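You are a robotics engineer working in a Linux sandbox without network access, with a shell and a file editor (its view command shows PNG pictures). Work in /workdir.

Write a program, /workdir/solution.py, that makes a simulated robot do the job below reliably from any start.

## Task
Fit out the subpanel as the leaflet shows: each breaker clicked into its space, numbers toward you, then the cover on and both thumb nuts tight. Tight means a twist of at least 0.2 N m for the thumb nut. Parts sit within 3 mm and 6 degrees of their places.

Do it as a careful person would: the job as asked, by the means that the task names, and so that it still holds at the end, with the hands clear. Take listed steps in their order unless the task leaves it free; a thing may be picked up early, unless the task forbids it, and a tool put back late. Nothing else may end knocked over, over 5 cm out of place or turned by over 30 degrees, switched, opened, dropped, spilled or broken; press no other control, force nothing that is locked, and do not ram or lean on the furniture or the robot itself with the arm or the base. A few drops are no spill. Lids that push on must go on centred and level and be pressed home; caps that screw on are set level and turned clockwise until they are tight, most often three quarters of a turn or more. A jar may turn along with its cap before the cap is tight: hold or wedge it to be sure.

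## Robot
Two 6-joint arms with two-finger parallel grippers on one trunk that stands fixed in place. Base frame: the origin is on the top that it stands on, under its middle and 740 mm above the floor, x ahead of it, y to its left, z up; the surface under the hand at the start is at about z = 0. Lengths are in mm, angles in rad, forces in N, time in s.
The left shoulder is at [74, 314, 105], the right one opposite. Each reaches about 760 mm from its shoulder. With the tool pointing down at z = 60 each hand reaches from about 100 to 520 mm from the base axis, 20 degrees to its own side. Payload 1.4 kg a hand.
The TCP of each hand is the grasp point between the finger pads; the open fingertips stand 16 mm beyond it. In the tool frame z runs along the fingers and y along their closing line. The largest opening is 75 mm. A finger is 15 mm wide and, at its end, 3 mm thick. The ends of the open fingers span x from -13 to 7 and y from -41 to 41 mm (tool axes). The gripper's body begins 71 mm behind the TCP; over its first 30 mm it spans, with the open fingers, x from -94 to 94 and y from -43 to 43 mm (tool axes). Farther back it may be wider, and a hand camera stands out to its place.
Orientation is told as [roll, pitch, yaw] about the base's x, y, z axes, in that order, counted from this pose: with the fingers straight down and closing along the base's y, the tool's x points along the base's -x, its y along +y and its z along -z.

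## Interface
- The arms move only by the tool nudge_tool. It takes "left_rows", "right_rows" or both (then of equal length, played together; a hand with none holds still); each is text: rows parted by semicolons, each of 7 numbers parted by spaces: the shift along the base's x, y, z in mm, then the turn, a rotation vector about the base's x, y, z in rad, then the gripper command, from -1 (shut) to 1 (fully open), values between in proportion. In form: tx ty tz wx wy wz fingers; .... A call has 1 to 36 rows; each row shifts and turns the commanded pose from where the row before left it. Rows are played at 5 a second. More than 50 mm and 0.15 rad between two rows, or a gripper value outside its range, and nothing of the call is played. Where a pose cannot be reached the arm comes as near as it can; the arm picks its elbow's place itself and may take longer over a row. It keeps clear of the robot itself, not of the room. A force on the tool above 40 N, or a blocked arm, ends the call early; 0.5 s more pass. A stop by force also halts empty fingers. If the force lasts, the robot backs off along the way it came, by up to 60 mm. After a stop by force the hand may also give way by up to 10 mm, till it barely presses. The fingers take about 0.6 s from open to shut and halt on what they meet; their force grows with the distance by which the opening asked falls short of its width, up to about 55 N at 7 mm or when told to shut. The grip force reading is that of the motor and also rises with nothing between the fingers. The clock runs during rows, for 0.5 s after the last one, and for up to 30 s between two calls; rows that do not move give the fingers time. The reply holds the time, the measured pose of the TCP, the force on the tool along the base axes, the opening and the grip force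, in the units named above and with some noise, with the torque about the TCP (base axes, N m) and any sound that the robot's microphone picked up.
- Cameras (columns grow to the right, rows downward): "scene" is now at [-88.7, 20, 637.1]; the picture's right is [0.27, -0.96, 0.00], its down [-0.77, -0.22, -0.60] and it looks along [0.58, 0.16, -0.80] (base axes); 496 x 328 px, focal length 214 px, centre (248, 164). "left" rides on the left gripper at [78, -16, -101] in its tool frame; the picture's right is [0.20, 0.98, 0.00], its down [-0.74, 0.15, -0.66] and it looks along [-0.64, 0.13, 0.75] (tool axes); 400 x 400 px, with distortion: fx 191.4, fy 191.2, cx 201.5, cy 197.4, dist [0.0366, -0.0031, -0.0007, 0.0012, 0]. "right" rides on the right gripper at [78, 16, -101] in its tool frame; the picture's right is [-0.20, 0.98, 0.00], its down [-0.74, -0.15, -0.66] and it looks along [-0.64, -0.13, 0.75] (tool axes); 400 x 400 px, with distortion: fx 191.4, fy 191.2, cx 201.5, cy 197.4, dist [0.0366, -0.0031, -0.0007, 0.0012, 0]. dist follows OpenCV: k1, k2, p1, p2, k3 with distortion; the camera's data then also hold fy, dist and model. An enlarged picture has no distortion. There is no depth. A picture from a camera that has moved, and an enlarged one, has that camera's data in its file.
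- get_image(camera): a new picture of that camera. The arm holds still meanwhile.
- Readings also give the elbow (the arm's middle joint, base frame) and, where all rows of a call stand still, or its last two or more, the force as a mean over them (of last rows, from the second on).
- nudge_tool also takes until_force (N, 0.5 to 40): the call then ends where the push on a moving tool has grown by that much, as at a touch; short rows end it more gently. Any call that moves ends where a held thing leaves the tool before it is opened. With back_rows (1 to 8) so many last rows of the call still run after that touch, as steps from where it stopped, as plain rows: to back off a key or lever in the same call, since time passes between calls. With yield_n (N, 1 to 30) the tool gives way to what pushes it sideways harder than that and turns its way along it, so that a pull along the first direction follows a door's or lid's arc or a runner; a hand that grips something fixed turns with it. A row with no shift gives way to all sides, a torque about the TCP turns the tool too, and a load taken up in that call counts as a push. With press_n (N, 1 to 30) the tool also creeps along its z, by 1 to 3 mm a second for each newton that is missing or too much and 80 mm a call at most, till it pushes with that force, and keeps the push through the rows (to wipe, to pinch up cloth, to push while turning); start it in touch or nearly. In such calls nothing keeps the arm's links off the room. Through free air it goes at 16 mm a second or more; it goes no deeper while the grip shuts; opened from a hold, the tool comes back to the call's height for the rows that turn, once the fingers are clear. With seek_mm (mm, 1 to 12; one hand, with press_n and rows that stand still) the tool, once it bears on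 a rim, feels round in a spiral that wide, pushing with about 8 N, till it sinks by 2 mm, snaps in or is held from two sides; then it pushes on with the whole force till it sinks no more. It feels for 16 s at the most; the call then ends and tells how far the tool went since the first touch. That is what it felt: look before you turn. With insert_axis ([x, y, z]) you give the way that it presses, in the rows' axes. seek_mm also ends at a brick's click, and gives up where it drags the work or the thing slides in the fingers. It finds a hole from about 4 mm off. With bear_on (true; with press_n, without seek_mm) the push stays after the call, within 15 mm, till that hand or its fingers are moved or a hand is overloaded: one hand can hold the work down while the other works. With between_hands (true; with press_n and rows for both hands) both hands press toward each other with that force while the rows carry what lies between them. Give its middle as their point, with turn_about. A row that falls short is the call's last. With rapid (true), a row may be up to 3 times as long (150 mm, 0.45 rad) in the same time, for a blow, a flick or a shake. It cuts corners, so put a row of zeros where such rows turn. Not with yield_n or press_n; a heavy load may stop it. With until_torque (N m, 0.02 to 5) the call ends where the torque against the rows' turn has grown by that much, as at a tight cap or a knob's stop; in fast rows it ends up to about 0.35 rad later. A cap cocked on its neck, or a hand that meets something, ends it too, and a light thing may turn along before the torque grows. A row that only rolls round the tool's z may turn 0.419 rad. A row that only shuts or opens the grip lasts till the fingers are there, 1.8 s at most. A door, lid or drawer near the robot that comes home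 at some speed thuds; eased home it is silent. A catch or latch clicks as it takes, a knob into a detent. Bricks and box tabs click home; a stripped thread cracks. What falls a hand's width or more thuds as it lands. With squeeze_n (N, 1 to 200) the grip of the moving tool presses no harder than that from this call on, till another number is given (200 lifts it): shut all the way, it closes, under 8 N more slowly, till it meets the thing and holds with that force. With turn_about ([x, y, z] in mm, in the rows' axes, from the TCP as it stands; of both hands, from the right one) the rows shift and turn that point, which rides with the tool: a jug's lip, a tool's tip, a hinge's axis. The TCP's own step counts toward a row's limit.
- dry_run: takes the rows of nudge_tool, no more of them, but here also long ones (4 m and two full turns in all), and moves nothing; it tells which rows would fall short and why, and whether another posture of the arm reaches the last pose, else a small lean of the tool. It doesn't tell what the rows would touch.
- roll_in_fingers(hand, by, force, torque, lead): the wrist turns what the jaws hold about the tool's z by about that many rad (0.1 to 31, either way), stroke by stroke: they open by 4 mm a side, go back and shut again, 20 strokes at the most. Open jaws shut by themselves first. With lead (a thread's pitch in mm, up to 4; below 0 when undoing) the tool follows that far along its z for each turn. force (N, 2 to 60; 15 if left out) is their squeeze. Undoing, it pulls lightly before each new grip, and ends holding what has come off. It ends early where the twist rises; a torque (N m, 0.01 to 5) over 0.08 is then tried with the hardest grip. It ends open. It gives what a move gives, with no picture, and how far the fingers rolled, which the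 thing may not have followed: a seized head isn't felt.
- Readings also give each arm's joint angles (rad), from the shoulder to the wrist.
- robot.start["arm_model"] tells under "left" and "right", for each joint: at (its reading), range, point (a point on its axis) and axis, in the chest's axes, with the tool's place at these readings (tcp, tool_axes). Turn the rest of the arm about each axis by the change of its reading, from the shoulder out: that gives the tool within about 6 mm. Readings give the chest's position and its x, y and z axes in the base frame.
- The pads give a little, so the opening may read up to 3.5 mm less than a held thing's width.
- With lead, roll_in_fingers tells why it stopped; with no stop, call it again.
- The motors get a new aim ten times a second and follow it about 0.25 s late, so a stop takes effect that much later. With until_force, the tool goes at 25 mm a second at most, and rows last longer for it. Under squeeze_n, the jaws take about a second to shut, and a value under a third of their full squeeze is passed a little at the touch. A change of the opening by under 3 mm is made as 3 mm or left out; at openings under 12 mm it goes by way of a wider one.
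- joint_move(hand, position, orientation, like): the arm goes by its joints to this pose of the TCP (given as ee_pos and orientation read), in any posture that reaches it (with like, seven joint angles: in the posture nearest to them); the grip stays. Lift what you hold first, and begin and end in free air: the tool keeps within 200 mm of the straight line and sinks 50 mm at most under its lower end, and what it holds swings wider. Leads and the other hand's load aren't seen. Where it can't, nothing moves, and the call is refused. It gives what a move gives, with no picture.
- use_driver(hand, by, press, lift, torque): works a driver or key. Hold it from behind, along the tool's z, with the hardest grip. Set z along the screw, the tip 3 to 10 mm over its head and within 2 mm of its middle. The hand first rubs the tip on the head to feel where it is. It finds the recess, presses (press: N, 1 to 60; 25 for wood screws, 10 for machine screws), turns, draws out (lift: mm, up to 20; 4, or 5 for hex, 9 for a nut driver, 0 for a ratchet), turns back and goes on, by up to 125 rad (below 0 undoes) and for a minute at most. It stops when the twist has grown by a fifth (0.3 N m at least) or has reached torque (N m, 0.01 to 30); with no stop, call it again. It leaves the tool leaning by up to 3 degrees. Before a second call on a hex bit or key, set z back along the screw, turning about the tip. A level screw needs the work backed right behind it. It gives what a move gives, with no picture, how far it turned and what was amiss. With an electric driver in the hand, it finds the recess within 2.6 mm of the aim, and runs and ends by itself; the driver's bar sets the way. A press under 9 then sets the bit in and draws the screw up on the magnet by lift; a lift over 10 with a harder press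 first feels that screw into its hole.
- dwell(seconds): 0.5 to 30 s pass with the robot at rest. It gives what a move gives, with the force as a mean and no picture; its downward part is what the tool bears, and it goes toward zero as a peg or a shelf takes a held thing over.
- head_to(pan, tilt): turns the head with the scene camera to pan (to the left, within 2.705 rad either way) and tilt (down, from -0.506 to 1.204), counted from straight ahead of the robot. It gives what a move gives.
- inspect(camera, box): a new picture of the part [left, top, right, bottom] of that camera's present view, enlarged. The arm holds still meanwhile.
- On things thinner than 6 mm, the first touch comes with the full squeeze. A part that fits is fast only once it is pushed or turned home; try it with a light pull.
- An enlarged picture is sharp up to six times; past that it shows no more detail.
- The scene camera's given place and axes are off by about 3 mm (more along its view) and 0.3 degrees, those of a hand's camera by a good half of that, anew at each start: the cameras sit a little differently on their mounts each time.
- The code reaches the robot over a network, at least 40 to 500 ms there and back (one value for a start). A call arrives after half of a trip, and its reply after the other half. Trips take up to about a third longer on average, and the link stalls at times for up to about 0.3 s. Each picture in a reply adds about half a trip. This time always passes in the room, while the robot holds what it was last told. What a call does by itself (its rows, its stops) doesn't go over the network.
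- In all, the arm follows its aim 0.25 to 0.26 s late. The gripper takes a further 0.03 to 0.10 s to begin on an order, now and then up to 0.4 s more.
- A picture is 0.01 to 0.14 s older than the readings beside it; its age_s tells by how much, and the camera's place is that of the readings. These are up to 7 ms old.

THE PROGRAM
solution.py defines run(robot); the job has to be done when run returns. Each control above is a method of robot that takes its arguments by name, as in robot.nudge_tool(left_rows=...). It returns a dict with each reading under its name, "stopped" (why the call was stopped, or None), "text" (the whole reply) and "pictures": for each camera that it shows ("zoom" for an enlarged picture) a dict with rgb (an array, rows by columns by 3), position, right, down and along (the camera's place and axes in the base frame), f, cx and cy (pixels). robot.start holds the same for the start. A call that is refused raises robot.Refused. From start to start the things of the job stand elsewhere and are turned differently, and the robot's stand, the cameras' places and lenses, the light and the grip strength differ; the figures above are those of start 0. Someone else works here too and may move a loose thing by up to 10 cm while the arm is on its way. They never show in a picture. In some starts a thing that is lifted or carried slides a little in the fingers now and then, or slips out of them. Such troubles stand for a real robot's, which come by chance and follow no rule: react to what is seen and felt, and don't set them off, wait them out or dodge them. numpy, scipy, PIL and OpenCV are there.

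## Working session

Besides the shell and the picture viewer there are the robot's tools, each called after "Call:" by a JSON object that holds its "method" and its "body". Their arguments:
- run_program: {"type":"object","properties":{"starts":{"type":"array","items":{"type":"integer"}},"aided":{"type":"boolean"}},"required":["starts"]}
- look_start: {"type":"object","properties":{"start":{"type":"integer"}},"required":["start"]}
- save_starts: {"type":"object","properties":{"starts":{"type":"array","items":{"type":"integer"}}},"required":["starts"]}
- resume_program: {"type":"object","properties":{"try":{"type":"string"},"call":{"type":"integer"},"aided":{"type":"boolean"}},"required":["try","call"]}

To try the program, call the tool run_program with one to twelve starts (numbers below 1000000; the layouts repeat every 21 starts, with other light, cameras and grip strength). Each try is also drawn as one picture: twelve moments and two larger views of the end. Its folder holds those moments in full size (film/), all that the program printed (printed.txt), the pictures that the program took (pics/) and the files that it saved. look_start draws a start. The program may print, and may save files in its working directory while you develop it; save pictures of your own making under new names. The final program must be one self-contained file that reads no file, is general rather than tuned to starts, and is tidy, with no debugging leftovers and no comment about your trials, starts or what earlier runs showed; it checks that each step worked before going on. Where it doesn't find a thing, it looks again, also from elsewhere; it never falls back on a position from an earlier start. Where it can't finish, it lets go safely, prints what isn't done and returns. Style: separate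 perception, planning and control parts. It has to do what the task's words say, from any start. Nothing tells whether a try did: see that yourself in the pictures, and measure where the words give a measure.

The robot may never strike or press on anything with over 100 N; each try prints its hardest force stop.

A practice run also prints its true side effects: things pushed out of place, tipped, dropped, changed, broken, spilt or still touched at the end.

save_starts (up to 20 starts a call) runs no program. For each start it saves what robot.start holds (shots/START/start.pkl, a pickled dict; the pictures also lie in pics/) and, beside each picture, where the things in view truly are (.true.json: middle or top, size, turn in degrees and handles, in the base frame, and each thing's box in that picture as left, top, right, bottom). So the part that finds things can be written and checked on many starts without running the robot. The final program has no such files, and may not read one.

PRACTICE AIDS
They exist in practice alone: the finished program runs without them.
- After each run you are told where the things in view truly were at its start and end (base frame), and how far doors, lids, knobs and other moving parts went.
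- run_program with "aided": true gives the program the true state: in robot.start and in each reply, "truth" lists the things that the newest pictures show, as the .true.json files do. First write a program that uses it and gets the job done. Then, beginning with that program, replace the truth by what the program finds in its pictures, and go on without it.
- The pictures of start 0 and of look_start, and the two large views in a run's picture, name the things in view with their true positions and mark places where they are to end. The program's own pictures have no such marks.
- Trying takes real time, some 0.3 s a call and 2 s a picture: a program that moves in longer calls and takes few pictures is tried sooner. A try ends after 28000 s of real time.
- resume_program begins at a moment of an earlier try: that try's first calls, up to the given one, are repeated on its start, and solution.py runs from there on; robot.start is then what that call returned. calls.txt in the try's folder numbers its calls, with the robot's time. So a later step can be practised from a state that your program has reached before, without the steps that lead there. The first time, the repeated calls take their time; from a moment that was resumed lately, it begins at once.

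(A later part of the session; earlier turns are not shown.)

```bash
cd /workdir && cat src/kin.py src/dbg.py src/cam.py src/models.py
```

```text
import numpy as np
from scipy.spatial.transform import Rotation

UP = np.array([0.0, 0.0, 1.0])
TOOL_DOWN = np.diag([-1.0, 1.0, -1.0])


def rot(vector):
    return Rotation.from_rotvec(vector).as_matrix()


def rotvec(matrix):
    return Rotation.from_matrix(matrix).as_rotvec()


def pose(rotation=None, position=(0.0, 0.0, 0.0)):
    T = np.eye(4)
    if rotation is not None:
        T[:3, :3] = rotation
    T[:3, 3] = position
    return T


def inv(T):
    return pose(T[:3, :3].T, -T[:3, :3].T @ T[:3, 3])


def apply(T, points):
    return np.asarray(points, float) @ T[:3, :3].T + T[:3, 3]


def flat_pose(x, y, yaw, z=0.0):
    return pose(rot(UP * yaw), (x, y, z))


def yaw_of(T):
    return np.arctan2(T[1, 0], T[0, 0])


def level(T):
    return flat_pose(*T[:2, 3], yaw_of(T))


def wrap(angle):
    return (angle + np.pi) % (2 * np.pi) - np.pi


class Kinematics:
    """Forward and inverse kinematics of one arm, as its motors read it."""

    JOINTS = [0, 1, 3, 4, 5, 6]

    def __init__(self, model, chest):
        at = np.array(model["at"])[self.JOINTS]
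        self.limits = np.array(model["range"])[self.JOINTS]
        self.points = np.array(model["point"])[self.JOINTS] + chest
        self.axes = np.array(model["axis"])[self.JOINTS]
        self.axes /= np.linalg.norm(self.axes, axis=1)[:, None]
        tool = Rotation.from_matrix(np.array(model["tool_axes"]).T).as_matrix()
        self.tool = pose(tool, np.array(model["tcp"]) + chest)
        self.points, self.axes, self.tool = self.chain(-at)
        self.base = self.points[0] * [1, 1, 0]
        self.signs = np.sign([self.axes[0, 2], self.axes[4, 0]])
        wrist = np.array([self.points[5, 0], self.points[4, 1], self.points[4, 2]])
        self.wrist = apply(inv(self.tool), wrist)
        self.shoulder = (self.points[1] - self.base)[[0, 2]]
        self.upper = self.points[2, 2] - self.points[1, 2]
        fore = self.points[3] - self.points[2]
        self.fore, self.fore_bend = np.hypot(fore[0], fore[2]), np.arctan2(fore[0], fore[2])
        self.neck = wrist[2] - self.points[3, 2]

    def links(self, q):
        """How far each link has been carried from its place at zero angles, for one or many sets of angles."""
        q = np.asarray(q, float)
        R = rot((self.axes * q[..., None]).reshape(-1, 3)).reshape(*q.shape, 3, 3)
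        T = np.zeros((*q.shape, 4, 4))
        T[..., :3, :3], T[..., 3, 3] = R, 1
        T[..., :3, 3] = self.points - (R @ self.points[..., None])[..., 0]
        for j in range(1, 6):
            T[..., j, :, :] = T[..., j - 1, :, :] @ T[..., j, :, :]
        return T

    def chain(self, q):
        """Points and axes of the joints, and the tool's pose, at the angles q."""
        T = self.links(q)
        points = (T[:, :3, :3] @ self.points[..., None])[..., 0] + T[:, :3, 3]
        return points, (T[:, :3, :3] @ self.axes[..., None])[..., 0], T[5] @ self.tool

    def forward(self, q):
        return self.links(q)[..., 5, :, :] @ self.tool

    def jacobian(self, q, point=None):
        """Shift of a point of the tool (mm, the TCP if none is given) and turn of the tool per joint angle."""
        points, axes, T = self.chain(q)
        return np.c_[np.cross(axes, (T[:3, 3] if point is None else point) - points), axes].T

    def inverse(self, T):
        """Elbow-up joint angles for a tool pose and their margin to the limits (below 0: out of reach)."""
        w = apply(T, self.wrist) - self.base
        azimuth = np.arctan2(w[1], w[0])
        R = rot(-UP * azimuth) @ T[:3, :3]
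        z = R[:, 2]
        pitch = np.arctan2(z[0], z[2]) % (2 * np.pi)
        reach = np.array([np.hypot(w[0], w[1]), w[2]]) - self.neck * np.array([np.sin(pitch), np.cos(pitch)])
        reach -= self.shoulder
        span = np.linalg.norm(reach)
        cosine = (span ** 2 - self.upper ** 2 - self.fore ** 2) / (2 * self.upper * self.fore)
        bend = np.arccos(np.clip(cosine, -1, 1))
        q2 = np.arctan2(*reach) - np.arctan2(self.fore * np.sin(bend), self.upper + self.fore * np.cos(bend))
        q3 = bend - self.fore_bend
        q5 = np.arccos(np.clip(self.signs[1] * z[1], -1, 1))
        rest = rot([-self.signs[1] * q5, 0, 0]) @ rot([0, -pitch, 0]) @ R @ self.tool[:3, :3].T
        q = np.array([self.signs[0] * azimuth, q2, q3, pitch - q2 - q3, q5, np.arctan2(rest[0, 2], rest[0, 0])])
        return q, min(self.margin(q), (self.upper + self.fore - span) / 30)

    def margin(self, q):
        return min((q - self.limits[:, 0]).min(), (self.limits[:, 1] - q).min())
np.set_printoptions(precision=1,suppress=True,linewidth=160)
def dg(t): return np.r_[t[:3],np.degrees(t[3:])]
def odd(reply):
    return {k:v for k,v in reply.items() if not k.startswith(('left_','right_','chest','head','left j','right j')) and k not in('text','pictures','truth','time_s','arm_model','age_s','camera','stops so far') and not k.startswith("stopped in") and v != "" and v is not None}
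def desc(g):
    z=g.T[:3,2]; y=g.held[:3,1]; sk=np.linalg.norm(rotvec(g.T[:3,:3]@g.held[:3,:3].T))
    return ('A' if abs(y[1])>.7 else 'B')+f'{np.arccos(-z[2]):.1f}'+(f's{sk:.1f}' if sk>.01 else '')
import cv2


class View:
    """A picture with the camera that took it."""

    def __init__(self, picture):
        self.rgb = picture["rgb"]
        axes = np.array([picture["right"], picture["down"], picture["along"]], float).T
        self.T = pose(Rotation.from_matrix(axes).as_matrix(), picture["position"])
        self.f = np.array([picture["f"], picture.get("fy", picture["f"])], float)
        self.centre = np.array([picture["cx"], picture["cy"]], float) - 0.5
        self.dist = np.array(picture.get("dist", np.zeros(5)), float)
        self.size = np.array(self.rgb.shape[1::-1])
        self.blurs = {}
        light = cv2.GaussianBlur(self.rgb.max(2).astype(np.float32), (0, 0), 10)
        self.gain = np.clip(110 / (light[..., None] + 5), 1, 4)

    def blurred(self, sigma):
        if sigma not in self.blurs:
            self.blurs[sigma] = cv2.GaussianBlur(self.rgb.astype(np.float32), (0, 0), sigma)
        return self.blurs[sigma]

    def lit(self, sigma):
        """The blurred picture with its shadows brightened."""
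        return self.blurred(sigma) * self.gain

    def pixels(self, local):
        """Pixels of points given in the camera's own frame."""
        n = local[..., :2] / np.maximum(local[..., 2:], 1e-3)
        if self.dist.any():
            k1, k2, p1, p2, _ = self.dist
            x, y = n[..., 0], n[..., 1]
            r2 = np.minimum(x * x + y * y, 4.0)
            gain = 1 + k1 * r2 + k2 * r2 * r2
            n = np.stack([x * gain + 2 * p1 * x * y + p2 * (r2 + 2 * x * x),
                          y * gain + 2 * p2 * x * y + p1 * (r2 + 2 * y * y)], -1)
        return n * self.f + self.centre

    def project(self, points):
        return self.pixels(apply(inv(self.T), points))

    def rays(self, pixels):
        n = (np.asarray(pixels, float).reshape(-1, 2) - self.centre) / self.f
        if self.dist.any():
            n = cv2.undistortPoints(n[:, None], np.eye(3), self.dist)[:, 0]
        return np.c_[n, np.ones(len(n))] @ self.T[:3, :3].T

    def ground(self, pixels, z):
        """Where the pixels' rays meet the level plane at height z."""
        rays = self.rays(pixels)
        return self.T[:3, 3] + rays * ((z - self.T[2, 3]) / rays[:, 2:])
WOOD, STEEL, BLACK, BRASS = (140, 100, 72), (155, 155, 158), (48, 46, 48), (185, 140, 45)
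PAINT = {"red": (190, 45, 40), "green": (45, 125, 60), "blue": (45, 80, 165),
         "yellow": (205, 165, 40), "white": (205, 200, 195)}
PITCH, SEAT_Z, RIM_Z, STUD_Z = 25.4, 26.0, 74.0, 90.0
SHOULDER_Z, BOSS_Z, FULL_GAP = 46.2, 62.4, 75.0
TIGHT_Z, THREAD_Z = 77.0, 83.0
STUDS = [(-108.0, -70.0), (85.0, 70.0)]


def panel_solids():
    solids = [box((-155, 155), (-107, 107), (0, 18), (172, 142, 95)),
              box((-134, 134), (-94, 94), (18, 21), (100, 100, 104), False),
              box((-108, 108), (-39, 39), (21, 26), (58, 56, 58), False),
              box((-104.1, 104.1), (9, 27.2), (25.9, 26.4), (195, 105, 58)),
              box((-101.3, 101.3), (-66.9, -48.6), (21, 22.1), (170, 166, 162)),
              box((-115, 49.5), (66.1, 76.1), (21, 33.5), (175, 172, 172))]
    for s in (-1, 1):
        solids += [box((s * 134.7, s * 132.1), (-89, 89), (18, RIM_Z), STEEL),
                   box((-129, 129), (s * 94.8, s * 92.2), (18, RIM_Z), STEEL),
                   box((-108, 108), (s * 39, s * 41.9), (21, 36.8), BLACK, s < 0)]
        solids += [box((s * 128.5, s * 135), (t * 88.5, t * 95), (18, RIM_Z), None) for t in (-1, 1)]
    for x in (np.arange(8) - 3.5) * PITCH:
        solids.append(box((x - 0.6, x + 0.6), (12.1, 24.1), (26.4, 43), (150, 62, 32)))
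    for x in (np.arange(7) - 3) * PITCH:
        solids.append(box((x - 0.5, x + 0.5), (-66.8, -48.7), (22, 22.12), (115, 112, 110)))
    for x, y in STUDS:
        solids += [cylinder(x, y, 8.1, (21, 74.4), STEEL), cylinder(x, y, 2.8, (74.4, STUD_Z), (235, 232, 230), 8)]
    return solids


def breaker_solids(colour):
    extra = PITCH / 2 if colour == "green" else 0.0
    w = 12 + extra
    return [box((-w, w), (-38, 38), (0, SHOULDER_Z), BLACK),
            box((-w, w), (-22, 22), (SHOULDER_Z, BOSS_Z), PAINT[colour]),
            box((3.8 - w, w - 3.8), (-2.8, 18.3), (61, BOSS_Z + 0.1), BLACK),
            box((5 - w, w - 5), (-0.4, 7.9), (BOSS_Z, 71), BLACK)] + [
        cylinder(x, -30.2, 3.6, (SHOULDER_Z, 47), (170, 168, 168), 8) for x in sorted({extra, -extra})]


def cover_solids():
    solids = [box((-45, 85), (-82, -58), (2, 3.1), (205, 198, 188)), box((-45, 85), (-58, -42), (2, 3.1), (215, 130, 35))]
    for s in (-1, 1):
        solids += [box((-135, 135), (s * 23.6, s * 95), (0, 3), STEEL), box((s * 103.2, s * 135), (-23.7, 23.7), (0, 3), STEEL),
                   box((s * 103.2, s * 106.1), (-26.5, 26.5), (3, 20.8), STEEL),
                   box((-103.2, 103.2), (s * 23.6, s * 26.5), (3, 20.8), STEEL)]
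    return solids + [cylinder(x, y, 4.1, (2, 3.05), (70, 55, 45), 12) for x, y in STUDS]


def nut_solids():
    return [cylinder(0, 0, 12.5, (4.8, 16), BRASS, 24, True), cylinder(0, 0, 4.4, (15, 16.05), (60, 35, 15), 16, True)]


def stud_solids():
    return [cylinder(0, 0, 3, (RIM_Z, STUD_Z - 1), STEEL, 16, True), cylinder(0, 0, 2.05, (RIM_Z, STUD_Z), (235,) * 3, 12, True)]


def leaflet_solids():
    return [Solid([(x, y + d, z) for x in (-211, 211) for y, z in ((-95, 0), (54, 265)) for d in (0, 2)], (170, 160, 145))]


def gripper_solids(gap):
    """What the gripper hides from its own camera, in the tool frame."""
    finger = [(-13, 0, 17), (4, 0, 17), (-13, 4, 17), (4, 4, 17), (-15, 0, 0), (9, 0, 0), (-15, 8, 0), (9, 8, 0),
              (-60, 0, -71), (25, 0, -71), (-60, 45, -71), (25, 45, -71)]
    return [Solid([(x, s * (gap / 2 + y), z) for x, y, z in finger], None) for s in (-1, 1)] + [
        box((-90, 10), (-94, 94), (-130, -68), None)]


TABLE = [box((-1500, 1500), (-1500, 1500), (-50, 0), WOOD, False)]
SOLIDS = {"panel": panel_solids(), "cover": cover_solids(), "nut": nut_solids(), "leaflet": leaflet_solids(),
          **{colour: breaker_solids(colour) for colour in PAINT}}


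def capsule(a, b, radius):
    corners = np.array([(x, y, z) for x in (-1, 0, 1) for y in (-1, 0, 1) for z in (-1, 0, 1) if x or y or z])
    return Solid(np.concatenate([end + radius * unit(corners) for end in (a, b)]), None)


MAST = [cylinder(2, 0, 56, (0, 25), None), box((-38, 38), (-38, 38), (0, 110), None),
        capsule(np.array([0.0, 0, 90]), np.array([-140.0, 0, 500]), 22)]
FOOT = [box((-42, 42), (-103, 103), (0, 22), None), cylinder(0, 0, 50, (0, 150), None, 8)]
```

```bash
cd /workdir && cat src/fit.py src/find.py
```

```text
from copy import copy
from scipy.spatial import ConvexHull


class Solid:
    """A convex piece of one colour. Colour None: it only hides things. Traced False: its edges aren't used.
    Shiny: it may look lighter or darker than what is beside it."""

    def __init__(self, vertices, colour, traced=True, shiny=False):
        self.vertices, self.shiny = np.array(vertices, float), shiny
        self.colour = None if colour is None else np.array(colour, float)
        hull = ConvexHull(self.vertices)
        _, first, face = np.unique(hull.equations.round(4) + 0.0, axis=0, return_index=True, return_inverse=True)
        self.planes = hull.equations[first]
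        self.edges = sorted({tuple(sorted(np.delete(corners, k)))
                             for i, corners in enumerate(hull.simplices) for k in range(3)
                             if traced and colour is not None and face[i] != face[hull.neighbors[i, k]]})
        self.middle = self.vertices.mean(0)
        self.radius = np.linalg.norm(self.vertices - self.middle, axis=1).max()

    def moved(self, T):
        solid = copy(self)
        solid.vertices, solid.middle, solid.planes = apply(T, self.vertices), apply(T, self.middle), self.planes @ inv(T)
        return solid

    def hit(self, origin, rays):
        """Distance along each unit ray to the surface (inf: missed) and the face that it meets."""
        slope = rays @ self.planes[:, :3].T
        height = self.planes[:, :3] @ origin + self.planes[:, 3]
        t = -height / np.where(np.abs(slope) < 1e-9, 1e-9, slope)
        entering = np.where(slope <= -1e-9, t, -np.inf)
        near, far = entering.max(1), np.where(slope > -1e-9, t, np.inf).min(1)
        return np.where((near < far) & (near > 0), near, np.inf), entering.argmax(1)


def box(x, y, z, colour, traced=True):
    return Solid([(a, b, c) for a in x for b in y for c in z], colour, traced)


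def cylinder(x, y, radius, z, colour, sides=16, shiny=False):
    angles = np.arange(sides) * 2 * np.pi / sides
    radius *= 2 / (1 + np.cos(np.pi / sides))
    return Solid([(x + radius * np.cos(a), y + radius * np.sin(a), c) for a in angles for c in z], colour, shiny=shiny)


def cast(origin, rays, scene):
    """Distance and shaded colour (nan: unknown) that each unit ray meets in a list of (solids, pose)."""
    depth, colour = np.full(len(rays), np.inf), np.full((len(rays), 3), np.nan)
    for solids, T in scene:
        start, local = apply(inv(T), origin), rays @ T[:3, :3]
        for solid in solids:
            offset = solid.middle - start
            near = np.flatnonzero(offset @ offset - (local @ offset) ** 2 < solid.radius ** 2)
            if not len(near):
                continue
            t, face = solid.hit(start, local[near])
            nearer = t < depth[near]
            near = near[nearer]
            depth[near] = t[nearer]
            if solid.colour is None:
                colour[near] = np.nan
            else:
                upward = solid.planes[face[nearer], :3] @ T[2, :3]
                colour[near] = (0.68 + 0.32 * np.maximum(upward, 0))[:, None] * solid.colour
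    return depth, colour


def unit(v):
    return v / np.maximum(np.linalg.norm(v, axis=-1, keepdims=True), 1e-9)


class Outline:
    """The edges of a thing that a view should show, with the step in colour across each of them."""

    def __init__(self, view, solids, T, others, spacing=5.0, border=3):
        self.view, origin = view, view.T[:3, 3]
        ends = np.array([s.vertices[list(e)] for s in solids for e in s.edges])
        depth = np.maximum(np.linalg.norm(apply(T, ends.mean(1)) - origin, axis=1), 60)
        length = np.linalg.norm(ends[:, 1] - ends[:, 0], axis=1) * view.f[0] / depth
        count = np.round(length / spacing).astype(int).clip(1, 120) * (length > 0.8)
        edge = np.repeat(np.arange(len(ends)), count)
        share = np.concatenate([(np.arange(n) + 0.5) / n for n in count if n] or [[]])
        points = ends[edge, 0] + share[:, None] * (ends[edge, 1] - ends[edge, 0])
        self.points, self.tangents = points, unit(ends[edge, 1] - ends[edge, 0])
        self.edge, self.shiny = edge, np.array([s.shiny for s in solids for _ in s.edges])[edge]
        uv, normal, depth = self.project(T)
        keep = (depth > 20) & (uv > border).all(1) & (uv < view.size - 1 - border).all(1)
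        self.contrast = np.zeros((len(points), 3))
        self.select(keep)
        if not keep.any():
            return
        uv, normal = uv[keep], normal[keep]
        towards = apply(T, self.points) - origin
        sides = [unit(view.rays(uv + k * normal)) for k in (-0.9, 0.9, -4, 4)]
        depth, colour = cast(origin, np.concatenate([unit(towards)] + sides), [(solids, T)] + others)
        depth, colour = depth.reshape(5, -1), colour.reshape(5, -1, 3)
        self.contrast = colour[2] - colour[1]
        self.select((depth[0] > np.linalg.norm(towards, axis=1) - 0.5) & np.isfinite(colour[1:]).all((0, 2))
                    & (np.linalg.norm(np.nan_to_num(self.contrast), axis=1) > 30))

    def select(self, keep):
        for name in ("points", "tangents", "contrast", "edge", "shiny"):
            setattr(self, name, getattr(self, name)[keep])

    def __len__(self):
        return len(self.points)

    def project(self, T):
        """Pixels, normals in the picture and depths of the edge points."""
        local = inv(self.view.T) @ T
        points = apply(local, self.points)
        uv = self.view.pixels(points)
        along = unit(self.view.pixels(points + 0.5 * self.tangents @ local[:3, :3].T) - uv)
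        return uv, along[:, ::-1] * [-1, 1], points[:, 2]

    def scores(self, poses, T, blur, most=160):
        """How well the picture, blurred by so many pixels, agrees with each of many poses near T."""
        pick = np.linspace(0, len(self) - 1, min(most, len(self))).astype(int)
        normal = self.project(T)[1][pick]
        local = inv(self.view.T) @ poses
        uv = self.view.pixels(self.points[pick] @ local[:, :3, :3].transpose(0, 2, 1) + local[:, None, :3, 3])
        image = self.view.lit(blur)
        step = sample(image, uv + blur * normal) - sample(image, uv - blur * normal)
        size = np.linalg.norm(self.contrast[pick], axis=1)
        agreed, alien = compare(step, self.contrast[pick], self.shiny[pick])
        return (np.tanh((agreed - 0.7 * alien) / (0.25 * size + 8)) * np.sqrt(size)).sum(1) / np.sqrt(size).sum()

    def match(self, T, reach):
        """For each edge point: the normal, the pixel of the best step within reach, and that step's weight."""
        uv, normal, _ = self.project(T)
        stride = max(0.5, reach / 10)
        offsets = np.arange(-np.ceil(reach / stride) - 1, np.ceil(reach / stride) + 1.1) * stride
        image, half = self.view.lit(0.7 if reach < 9 else 1.3), max(1.0, stride)
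        line = uv[:, None] + offsets[:, None] * normal[:, None]
        step = sample(image, line + half * normal[:, None]) - sample(image, line - half * normal[:, None])
        agreed, alien = compare(step, self.contrast[:, None], self.shiny[:, None])
        strength = np.tanh((agreed - 0.5 * alien) / (0.2 * np.linalg.norm(self.contrast, axis=1)[:, None] + 5))
        peak = (agreed[:, 1:-1] >= agreed[:, :-2]) & (agreed[:, 1:-1] > agreed[:, 2:])
        merit = np.where(peak, strength[:, 1:-1], -1) * np.exp(-0.5 * (offsets[1:-1] / reach) ** 2)
        rows, best = np.arange(len(uv)), merit.argmax(1) + 1
        before, at, after = (agreed[rows, best + k] for k in (-1, 0, 1))
        shift = offsets[best] + stride * np.clip(0.5 * (after - before) / np.maximum(2 * at - before - after, 1e-6), -1, 1)
        weight = np.where(peak[rows, best - 1], np.clip(strength[rows, best] * 1.6 - 0.25, 0, 1), 0)
        weight *= (uv > 1).all(1) & (uv < self.view.size - 2).all(1)
        return normal, uv + shift[:, None] * normal, weight

    def support(self, T, tolerance=1.2):
        """The share of the edge points that the picture confirms."""
        if not len(self):
            return 0.0
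        normal, found, weight = self.match(T, 2 * tolerance)
        miss = ((found - self.project(T)[0]) * normal).sum(1)
        size = np.sqrt(np.linalg.norm(self.contrast, axis=1))
        return float((weight * np.exp(-0.5 * (miss / tolerance) ** 2) * size).sum() / size.sum())


def compare(step, contrast, shiny):
    """The parts of steps in colour that do and don't agree with the expected ones."""
    direction = np.where(shiny[..., None], unit(step), unit(contrast))
    agreed = (step * direction).sum(-1)
    return agreed, np.linalg.norm(step - agreed[..., None] * direction, axis=-1)


def sample(image, uv):
    uv = uv.astype(np.float32)
    return cv2.remap(image, uv[..., 0], uv[..., 1], cv2.INTER_LINEAR, borderMode=cv2.BORDER_REPLICATE)


def nudged(T, twist):
    """The pose shifted (mm) and turned (rad) in its own frame."""
    return T @ pose(rot(twist[3:]), twist[:3])


def twist_between(A, B):
    D = inv(A) @ B
    return np.r_[D[:3, 3], rotvec(D[:3, :3])]


def skew(v):
    return np.cross(np.eye(3), v)


def carried(cov, T):
    """The covariance of a frame's twist, told in another frame that lies at T in it."""
    R = T[:3, :3].T
    A = np.block([[R, -R @ skew(T[:3, 3])], [np.zeros((3, 3)), R]])
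    return A @ cov @ A.T


def spread(shift, turn):
    """A twist's covariance from its deviations in mm and degrees."""
    return np.diag(np.r_[np.ones(3) * shift, np.radians(np.ones(3) * turn)] ** 2)


def refine(outlines, T, prior, cov, reaches):
    """Pull the pose onto the edges in the pictures, held by a prior. Gives the pose and its covariance."""
    stiffness, steps = np.linalg.inv(cov), np.diag([0.1] * 3 + [0.001] * 3)
    H = stiffness
    for reach in reaches:
        rows = []
        for outline in outlines:
            normal, found, weight = outline.match(T, reach)
            uv = outline.project(T)[0]
            J = np.stack([((outline.view.project(apply(nudged(T, d), outline.points)) - uv) * normal).sum(1) / d.sum()
                          for d in steps], 1)
            alike = np.bincount(outline.edge)[outline.edge]
            rows.append(np.c_[J, ((found - uv) * normal).sum(1), weight / np.sqrt(1 + alike / 2)])
        rows = np.concatenate(rows)
        J, miss, weight = rows[:, :6], rows[:, 6], rows[:, 7]
        twist, away = np.zeros(6), twist_between(prior, T)
        for width in (0.8, 0.5, 0.3, 0.25):
            scale = max(0.55, width * reach)
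            w = weight / (1 + ((miss - J @ twist) / scale) ** 2) ** 2 / max(0.7, reach / 4) ** 2
            H = stiffness + J.T @ (J * w[:, None])
            twist = np.linalg.solve(H, J.T @ (w * miss) - stiffness @ away)
        T = nudged(T, twist)
    return T, np.linalg.inv(H)


class Fit:
    """A thing's pose as found in pictures: its covariance, and how many of its edges were confirmed."""

    def __init__(self, T, cov, support, count):
        self.T, self.cov, self.support, self.count = T, cov, support, count


def settle(views, solids, T, prior, cov, others, reach=6.0):
    """The fit that is reached from the pose T. others(T) lists what else is there."""
    for reaches in ((reach, reach * 0.7, reach * 0.5), (3.0, 2.0, 2.0)):
        outlines = [o for o in (Outline(view, solids, T, others(T)) for view in views) if len(o) > 5]
        if not outlines:
            return Fit(prior, cov, 0.0, 0)
        T, found_cov = refine(outlines, T, prior, cov, reaches)
    count = sum(len(o) for o in outlines)
    return Fit(T, found_cov, sum(o.support(T) * len(o) for o in outlines) / count, count)


def locate(views, solids, prior, cov, others, tries=4):
    """Search the first view for the thing round a prior pose, and fit the best finds to all views."""
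    outline = Outline(views[0], solids, prior, others(prior), border=-15)
    if len(outline) < 8:
        return Fit(prior, cov, 0.0, 0)
    random = np.random.default_rng(0)
    twists = random.standard_normal((2500, 6)) @ np.linalg.cholesky(cov).T * 1.2
    twists[0] = 0
    marks = outline.points[np.linspace(0, len(outline) - 1, 12).astype(int)]

    def posed(twists):
        poses = np.tile(np.eye(4), (len(twists), 1, 1))
        poses[:, :3, :3], poses[:, :3, 3] = rot(twists[:, 3:]), twists[:, :3]
        poses = prior @ poses
        return poses, views[0].project(marks @ poses[:, :3, :3].transpose(0, 2, 1) + poses[:, None, :3, 3])

    poses, uv = posed(twists)
    doubt = np.median(np.linalg.norm(uv - uv[0], axis=2))
    blur = 1.5 if doubt < 6 else 2.5 if doubt < 14 else 4.0
    score = outline.scores(poses, prior, blur)
    parents = twists[np.argsort(-score)[:40]]
    twists = np.concatenate([parents, np.repeat(parents, 40, 0) + 0.25 * twists[:1600]])
    poses, uv = posed(twists)
    stiffness = np.linalg.inv(cov)
    score = outline.scores(poses, prior, max(1.5, blur * 0.7)) - 0.002 * ((twists @ stiffness) * twists).sum(1)
    fits = []
    while len(fits) < tries and score.max() > -1:
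        best = score.argmax()
        score[np.linalg.norm(uv - uv[best], axis=2).mean(1) < 2 * blur] = -9
        fits.append(settle(views, solids, poses[best], prior, cov, others, 2 * blur + 1))

    def merit(fit):
        away = twist_between(prior, fit.T)
        return fit.support - 0.003 * away @ stiffness @ away
    return max(fits, key=merit)
PALETTE = {"wood": (0.433, 0.328, 0.018, 75), "floor": (0.415, 0.345, 0.015, 110), "black": (0.35, 0.328, 0.035, 24),
           "steel": (0.338, 0.332, 0.018, 130), "paper": (0.355, 0.337, 0.016, 160), "red": (0.61, 0.21, 0.07, 65),
           "green": (0.25, 0.46, 0.055, 60), "blue": (0.21, 0.295, 0.06, 70), "yellow": (0.475, 0.372, 0.035, 110),
           "brass": (0.42, 0.362, 0.02, 175), "copper": (0.52, 0.28, 0.04, 75)}
CLUES = {"panel": (("steel", "black", "copper"), 45, 50),
         "cover": (("steel", "paper"), 3, 45), "nut": (("yellow", "brass"), 13, 7), "white": (("steel", "paper"), 56, 10),
         **{colour: ((colour,), 56, 10) for colour in ("red", "green", "blue")}, "yellow": (("yellow", "brass"), 56, 10)}
LARGE = ("panel", "cover")
CELL = 4.0
GRID = np.stack(np.meshgrid(np.arange(-200, 1050, CELL), np.arange(-950, 950, CELL), indexing="ij"), -1)
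WITHIN_REACH = np.hypot(np.maximum(GRID[..., 0] - 60, -4 * (GRID[..., 0] - 60)), np.abs(GRID[..., 1]) - 300) < 880


def shades(rgb):
    """For each pixel, the chance that it is of each colour of the palette (red and green share, spread, brightness)."""
    rgb = np.asarray(rgb, np.float32) + 8
    total = rgb.sum(-1)
    red, green, light = rgb[..., 0] / total, rgb[..., 1] / total, np.log(total / 3)
    chances = {name: np.exp(-0.5 * (((red - r) ** 2 + 3 * (green - g) ** 2) / width ** 2
                                    + ((light - np.log(level + 8)) / 0.45) ** 2)) / width + 1e-12
               for name, (r, g, width, level) in PALETTE.items()}
    whole = sum(chances.values())
    return {name: (chance / whole).astype(np.float32) for name, chance in chances.items()}


def silhouettes(view, scene):
    """A mask of the pixels that the solids of a scene cover."""
    mask = np.zeros(view.rgb.shape[:2], np.uint8)
    for solids, T in scene:
        for solid in solids:
            local = apply(inv(view.T) @ T, solid.vertices)
            if local[:, 2].max() > 5:
                corners = view.pixels(np.maximum(local, [-np.inf, -np.inf, 5])).clip(-5000, 5000)
                cv2.fillConvexPoly(mask, cv2.convexHull(corners.round().astype(np.int32)), 1)
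    return cv2.dilate(mask, np.ones((3, 3), np.uint8)).astype(np.float32)


def from_above(view, image, z):
    """A picture's values on the level plane at height z, as a map over the grid."""
    local = apply(inv(view.T), np.dstack([GRID, np.full(GRID.shape[:2], z)]))
    uv = np.where(local[..., 2:] > 0.35 * np.linalg.norm(local, axis=2, keepdims=True), view.pixels(local), -99)
    return cv2.remap(image, *uv.astype(np.float32).transpose(2, 0, 1), cv2.INTER_LINEAR)


def candidates(views, kind, scene):
    """Places (x, y) where the colours suggest a thing of this kind, the likeliest first, each with its best view."""
    names, z, size = CLUES[kind]
    maps = []
    for view in views:
        free = 1 - silhouettes(view, scene + view.robot) * (1.0 if kind in LARGE else 0.6)
        clue = cv2.GaussianBlur(from_above(view, sum(view.shades[n] for n in names) * free, z), (0, 0), size / CELL)
        if kind not in LARGE:
            beside = ("wood", "floor") if kind == "nut" else ("black",)
            near = cv2.GaussianBlur(from_above(view, sum(view.shades[n] for n in beside), z - 12), (0, 0), 22 / CELL)
            clue *= np.minimum(near / (0.6 if kind == "nut" else 0.2), 1)
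        maps.append(clue)
    evidence = np.max(maps, 0) * WITHIN_REACH
    peaks = np.argwhere((evidence == cv2.dilate(evidence, np.ones((9, 9), np.uint8))) & (evidence > 0.05))
    for i, j in sorted(peaks, key=lambda p: -evidence[tuple(p)]):
        point = np.r_[GRID[i, j], z]
        seeing = [v for v, m in zip(views, maps) if m[i, j] > 0.6 * evidence[i, j]]
        view = min(seeing, key=lambda v: np.abs(v.project(point) / v.size - 0.5).max())
        offset = point - view.T[:3, 3]
        if cast(view.T[:3, 3], unit(offset)[None], scene + view.robot)[0][0] > np.linalg.norm(offset) + 10:
            yield point[:2], view


def likeness(view, kind, T, others):
    """How well the colours within a thing's outline agree with its own, from 0 to 1."""
    corners = view.project(apply(T, np.concatenate([solid.vertices for solid in SOLIDS[kind]])))
    low, high = np.maximum(corners.min(0), 0), np.minimum(corners.max(0), view.size - 1)
    uv = np.stack(np.meshgrid(*np.linspace(low, high, 40).T), -1).reshape(-1, 2)
    rays = unit(view.rays(uv))
    depth, colour = cast(view.T[:3, 3], rays, [(SOLIDS[kind], T)])
    shown = (depth < cast(view.T[:3, 3], rays, others)[0]) & np.isfinite(colour[:, 0]) & (low < high).all()
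    if shown.sum() < 20:
        return 0.0
    seen, due = shades(sample(view.blurred(0.7), uv[None, shown])[0]), shades(colour[shown] * 0.8)
    groups = [("black",), ("steel", "paper"), ("red", "copper"), ("green",), ("blue",), ("yellow", "brass")]
    agreed = []
    for group in groups:
        there = sum(due[name] for name in group) > 0.5
        if there.mean() > 0.12:
            allowed = group + ("black",) * (kind in LARGE)
            agreed.append(sum(seen[name] for name in allowed)[there].mean())
    return float(min(agreed, default=0.0))


def resting(shift, turn):
    """The covariance of a thing that stands on the table, known to so many mm and degrees."""
    return spread([shift, shift, 0.8], [0.3, 0.3, turn])


def examine(view, kind, xy, others, tries=3):
    """The best fit, at any turn, of a thing that stands near a place."""
    random, size = np.random.default_rng(0), CLUES[kind][2]
    turns = [0.0] if kind == "nut" else np.radians(np.arange(0, 360, 30))
    finds = []
    for turn in turns:
        T = flat_pose(*xy, turn)
        outline = Outline(view, SOLIDS[kind], T, others, border=-10)
        if len(outline) > 7:
            steps = random.uniform(-1, 1, (3000 if kind in LARGE else 400, 3)) * [1.8 * size, 1.8 * size, 0.3]
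            poses = np.tile(np.eye(4), (len(steps), 1, 1))
            poses[:, :3, :3], poses[:, :2, 3] = rot((turn + steps[:, 2:]) * UP), xy + steps[:, :2]
            score = outline.scores(poses, T, 2.5 if kind in LARGE else 1.5, most=90)
            finds.append((score.max(), poses[score.argmax()]))
    starts = [T for _, T in sorted(finds, key=lambda find: -find[0])[:tries]]
    fits = [settle([view], SOLIDS[kind], T, T, resting(size, 15), lambda _: others, 5.0) for T in starts]
    if fits and kind != "nut":
        T = max(fits, key=lambda fit: fit.support).T @ flat_pose(0, 0, np.pi)
        fits.append(settle([view], SOLIDS[kind], T, T, resting(size, 15), lambda _: others, 4.0))
    return max(fits, key=lambda fit: fit.support, default=None)


def overlaps(T, scene):
    """Whether the place T on the table is taken by something in the scene."""
    point = T[:3, 3] * [1, 1, 0] + 1.5 * UP
    return any((solid.planes @ np.r_[apply(inv(S), point), 1] < 0).all() for solids, S in scene for solid in solids)


def find(views, kind, scene, most=8, log=None):
    """The pose of a thing of this kind that the scene doesn't hold yet, or None."""
    best, merit = None, 0.0
    for count, (xy, view) in enumerate(candidates(views, kind, scene)):
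        others = scene + view.robot + [(TABLE, np.eye(4))]
        fit = examine(view, kind, xy, others)
        if fit is not None and fit.count > (60 if kind in LARGE else 9) and not overlaps(fit.T, scene):
            alike = likeness(view, kind, fit.T, others)
            if log is not None: log.append((xy, fit.T[:2, 3], round(fit.support, 2), fit.count, round(alike, 2)))
            if fit.support > 0.5 and alike > 0.3 and fit.support + alike / 2 > merit:
                best, merit = fit.T, fit.support + alike / 2
        if merit > 0.95 or count + 1 == most:
            break
    return None if best is None else level(best)


def find_leaflet(views, panel, scene):
    """The pose, behind the panel, in which the leaflet's sheet best covers what looks like paper, or None."""
    u, v = np.meshgrid(np.linspace(-1.25, 1.25, 11), np.linspace(-0.25, 1.25, 10))
    points = np.stack([211 * u, 149 * v - 95, 265 * v], -1).reshape(-1, 3)
    inside = ((np.abs(u) < 0.9) & (np.abs(v - 0.5) < 0.45)).ravel()
    outside = ((np.abs(u) > 1.1) | (np.abs(v - 0.5) > 0.55)).ravel()
    maps = [cv2.GaussianBlur((2 * (view.shades["paper"] + view.shades["steel"]) + view.shades["black"] - 0.8)
                             * (1 - silhouettes(view, scene + view.robot)), (0, 0), 1.5) for view in views]

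    def scores(places):
        at = apply(panel, points @ rot(places[:, 2:] * UP).transpose(0, 2, 1) + places[:, None] * [1, 1, 0])
        seen = sum(cv2.remap(image, *view.project(at).astype(np.float32).transpose(2, 0, 1), cv2.INTER_LINEAR)
                   for view, image in zip(views, maps))
        return seen[:, inside].mean(1) - 0.4 * seen[:, outside].mean(1)

    random, fits = np.random.default_rng(0), []
    others = scene + views[0].robot + [(TABLE, np.eye(4))]
    for turn in (-0.5, 0.0, 0.5):
        low, high = np.array([-400, 180, turn - 0.3]), np.array([400, 550, turn + 0.3])
        places = random.uniform(low, high, (5000, 3))
        for step in (30, 15, 7):
            places = np.repeat(places[np.argsort(-scores(places))[:40]], 40, 0)
            places = np.clip(places + random.normal(size=places.shape) * [step, step, step / 200], low, high)
        T = panel @ flat_pose(*places[scores(places).argmax()])
        facing = sorted(views, key=lambda view: -unit(T[:3, 3] - view.T[:3, 3]) @ view.T[:3, 2])
        if scores(places).max() > 0.15 * len(views):
            fits.append(locate(facing, SOLIDS["leaflet"], T, resting(12, 3), lambda _: others, 2))
            print("leaflet", T[:2, 3], round(np.degrees(yaw_of(T))), round(scores(places).max(), 2), round(fits[-1].support, 2), fits[-1].count)  #D
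    return level(max(fits, key=lambda fit: fit.support).T) if fits else None


def table_outline(views, anchors):
    """The convex area of the table: what has its colour and adjoins the points that are known to lie on it."""
    cells = ((np.array(anchors) - GRID[0, 0]) / CELL).astype(np.int32)[:, ::-1]
    known = cv2.fillConvexPoly(np.zeros(GRID.shape[:2], np.uint8), cv2.convexHull(cells), 1) > 0
    alike = np.zeros(known.shape, np.uint8)
    for view in views:
        rgb = from_above(view, view.blurred(1.3), 0) + 1
        hue = (rgb[..., 1] - rgb[..., 2]) / np.maximum(rgb[..., 0] - rgb[..., 2], 1)
        wooden = from_above(view, view.shades["wood"] + view.shades["floor"], 0) > 0.8
        if (wooden & known).sum() > 500:
            alike |= wooden & (hue < np.median(hue[wooden & known]) + 0.05)
    alike = cv2.morphologyEx(alike, cv2.MORPH_OPEN, np.ones((13, 13), np.uint8))
    labels = cv2.connectedComponents(alike)[1]
    near = cv2.distanceTransform((~known).astype(np.uint8), cv2.DIST_L2, 3) * CELL < 220
    return ConvexHull(GRID[known | near & np.isin(labels, labels[known & (labels > 0)])]).equations
```

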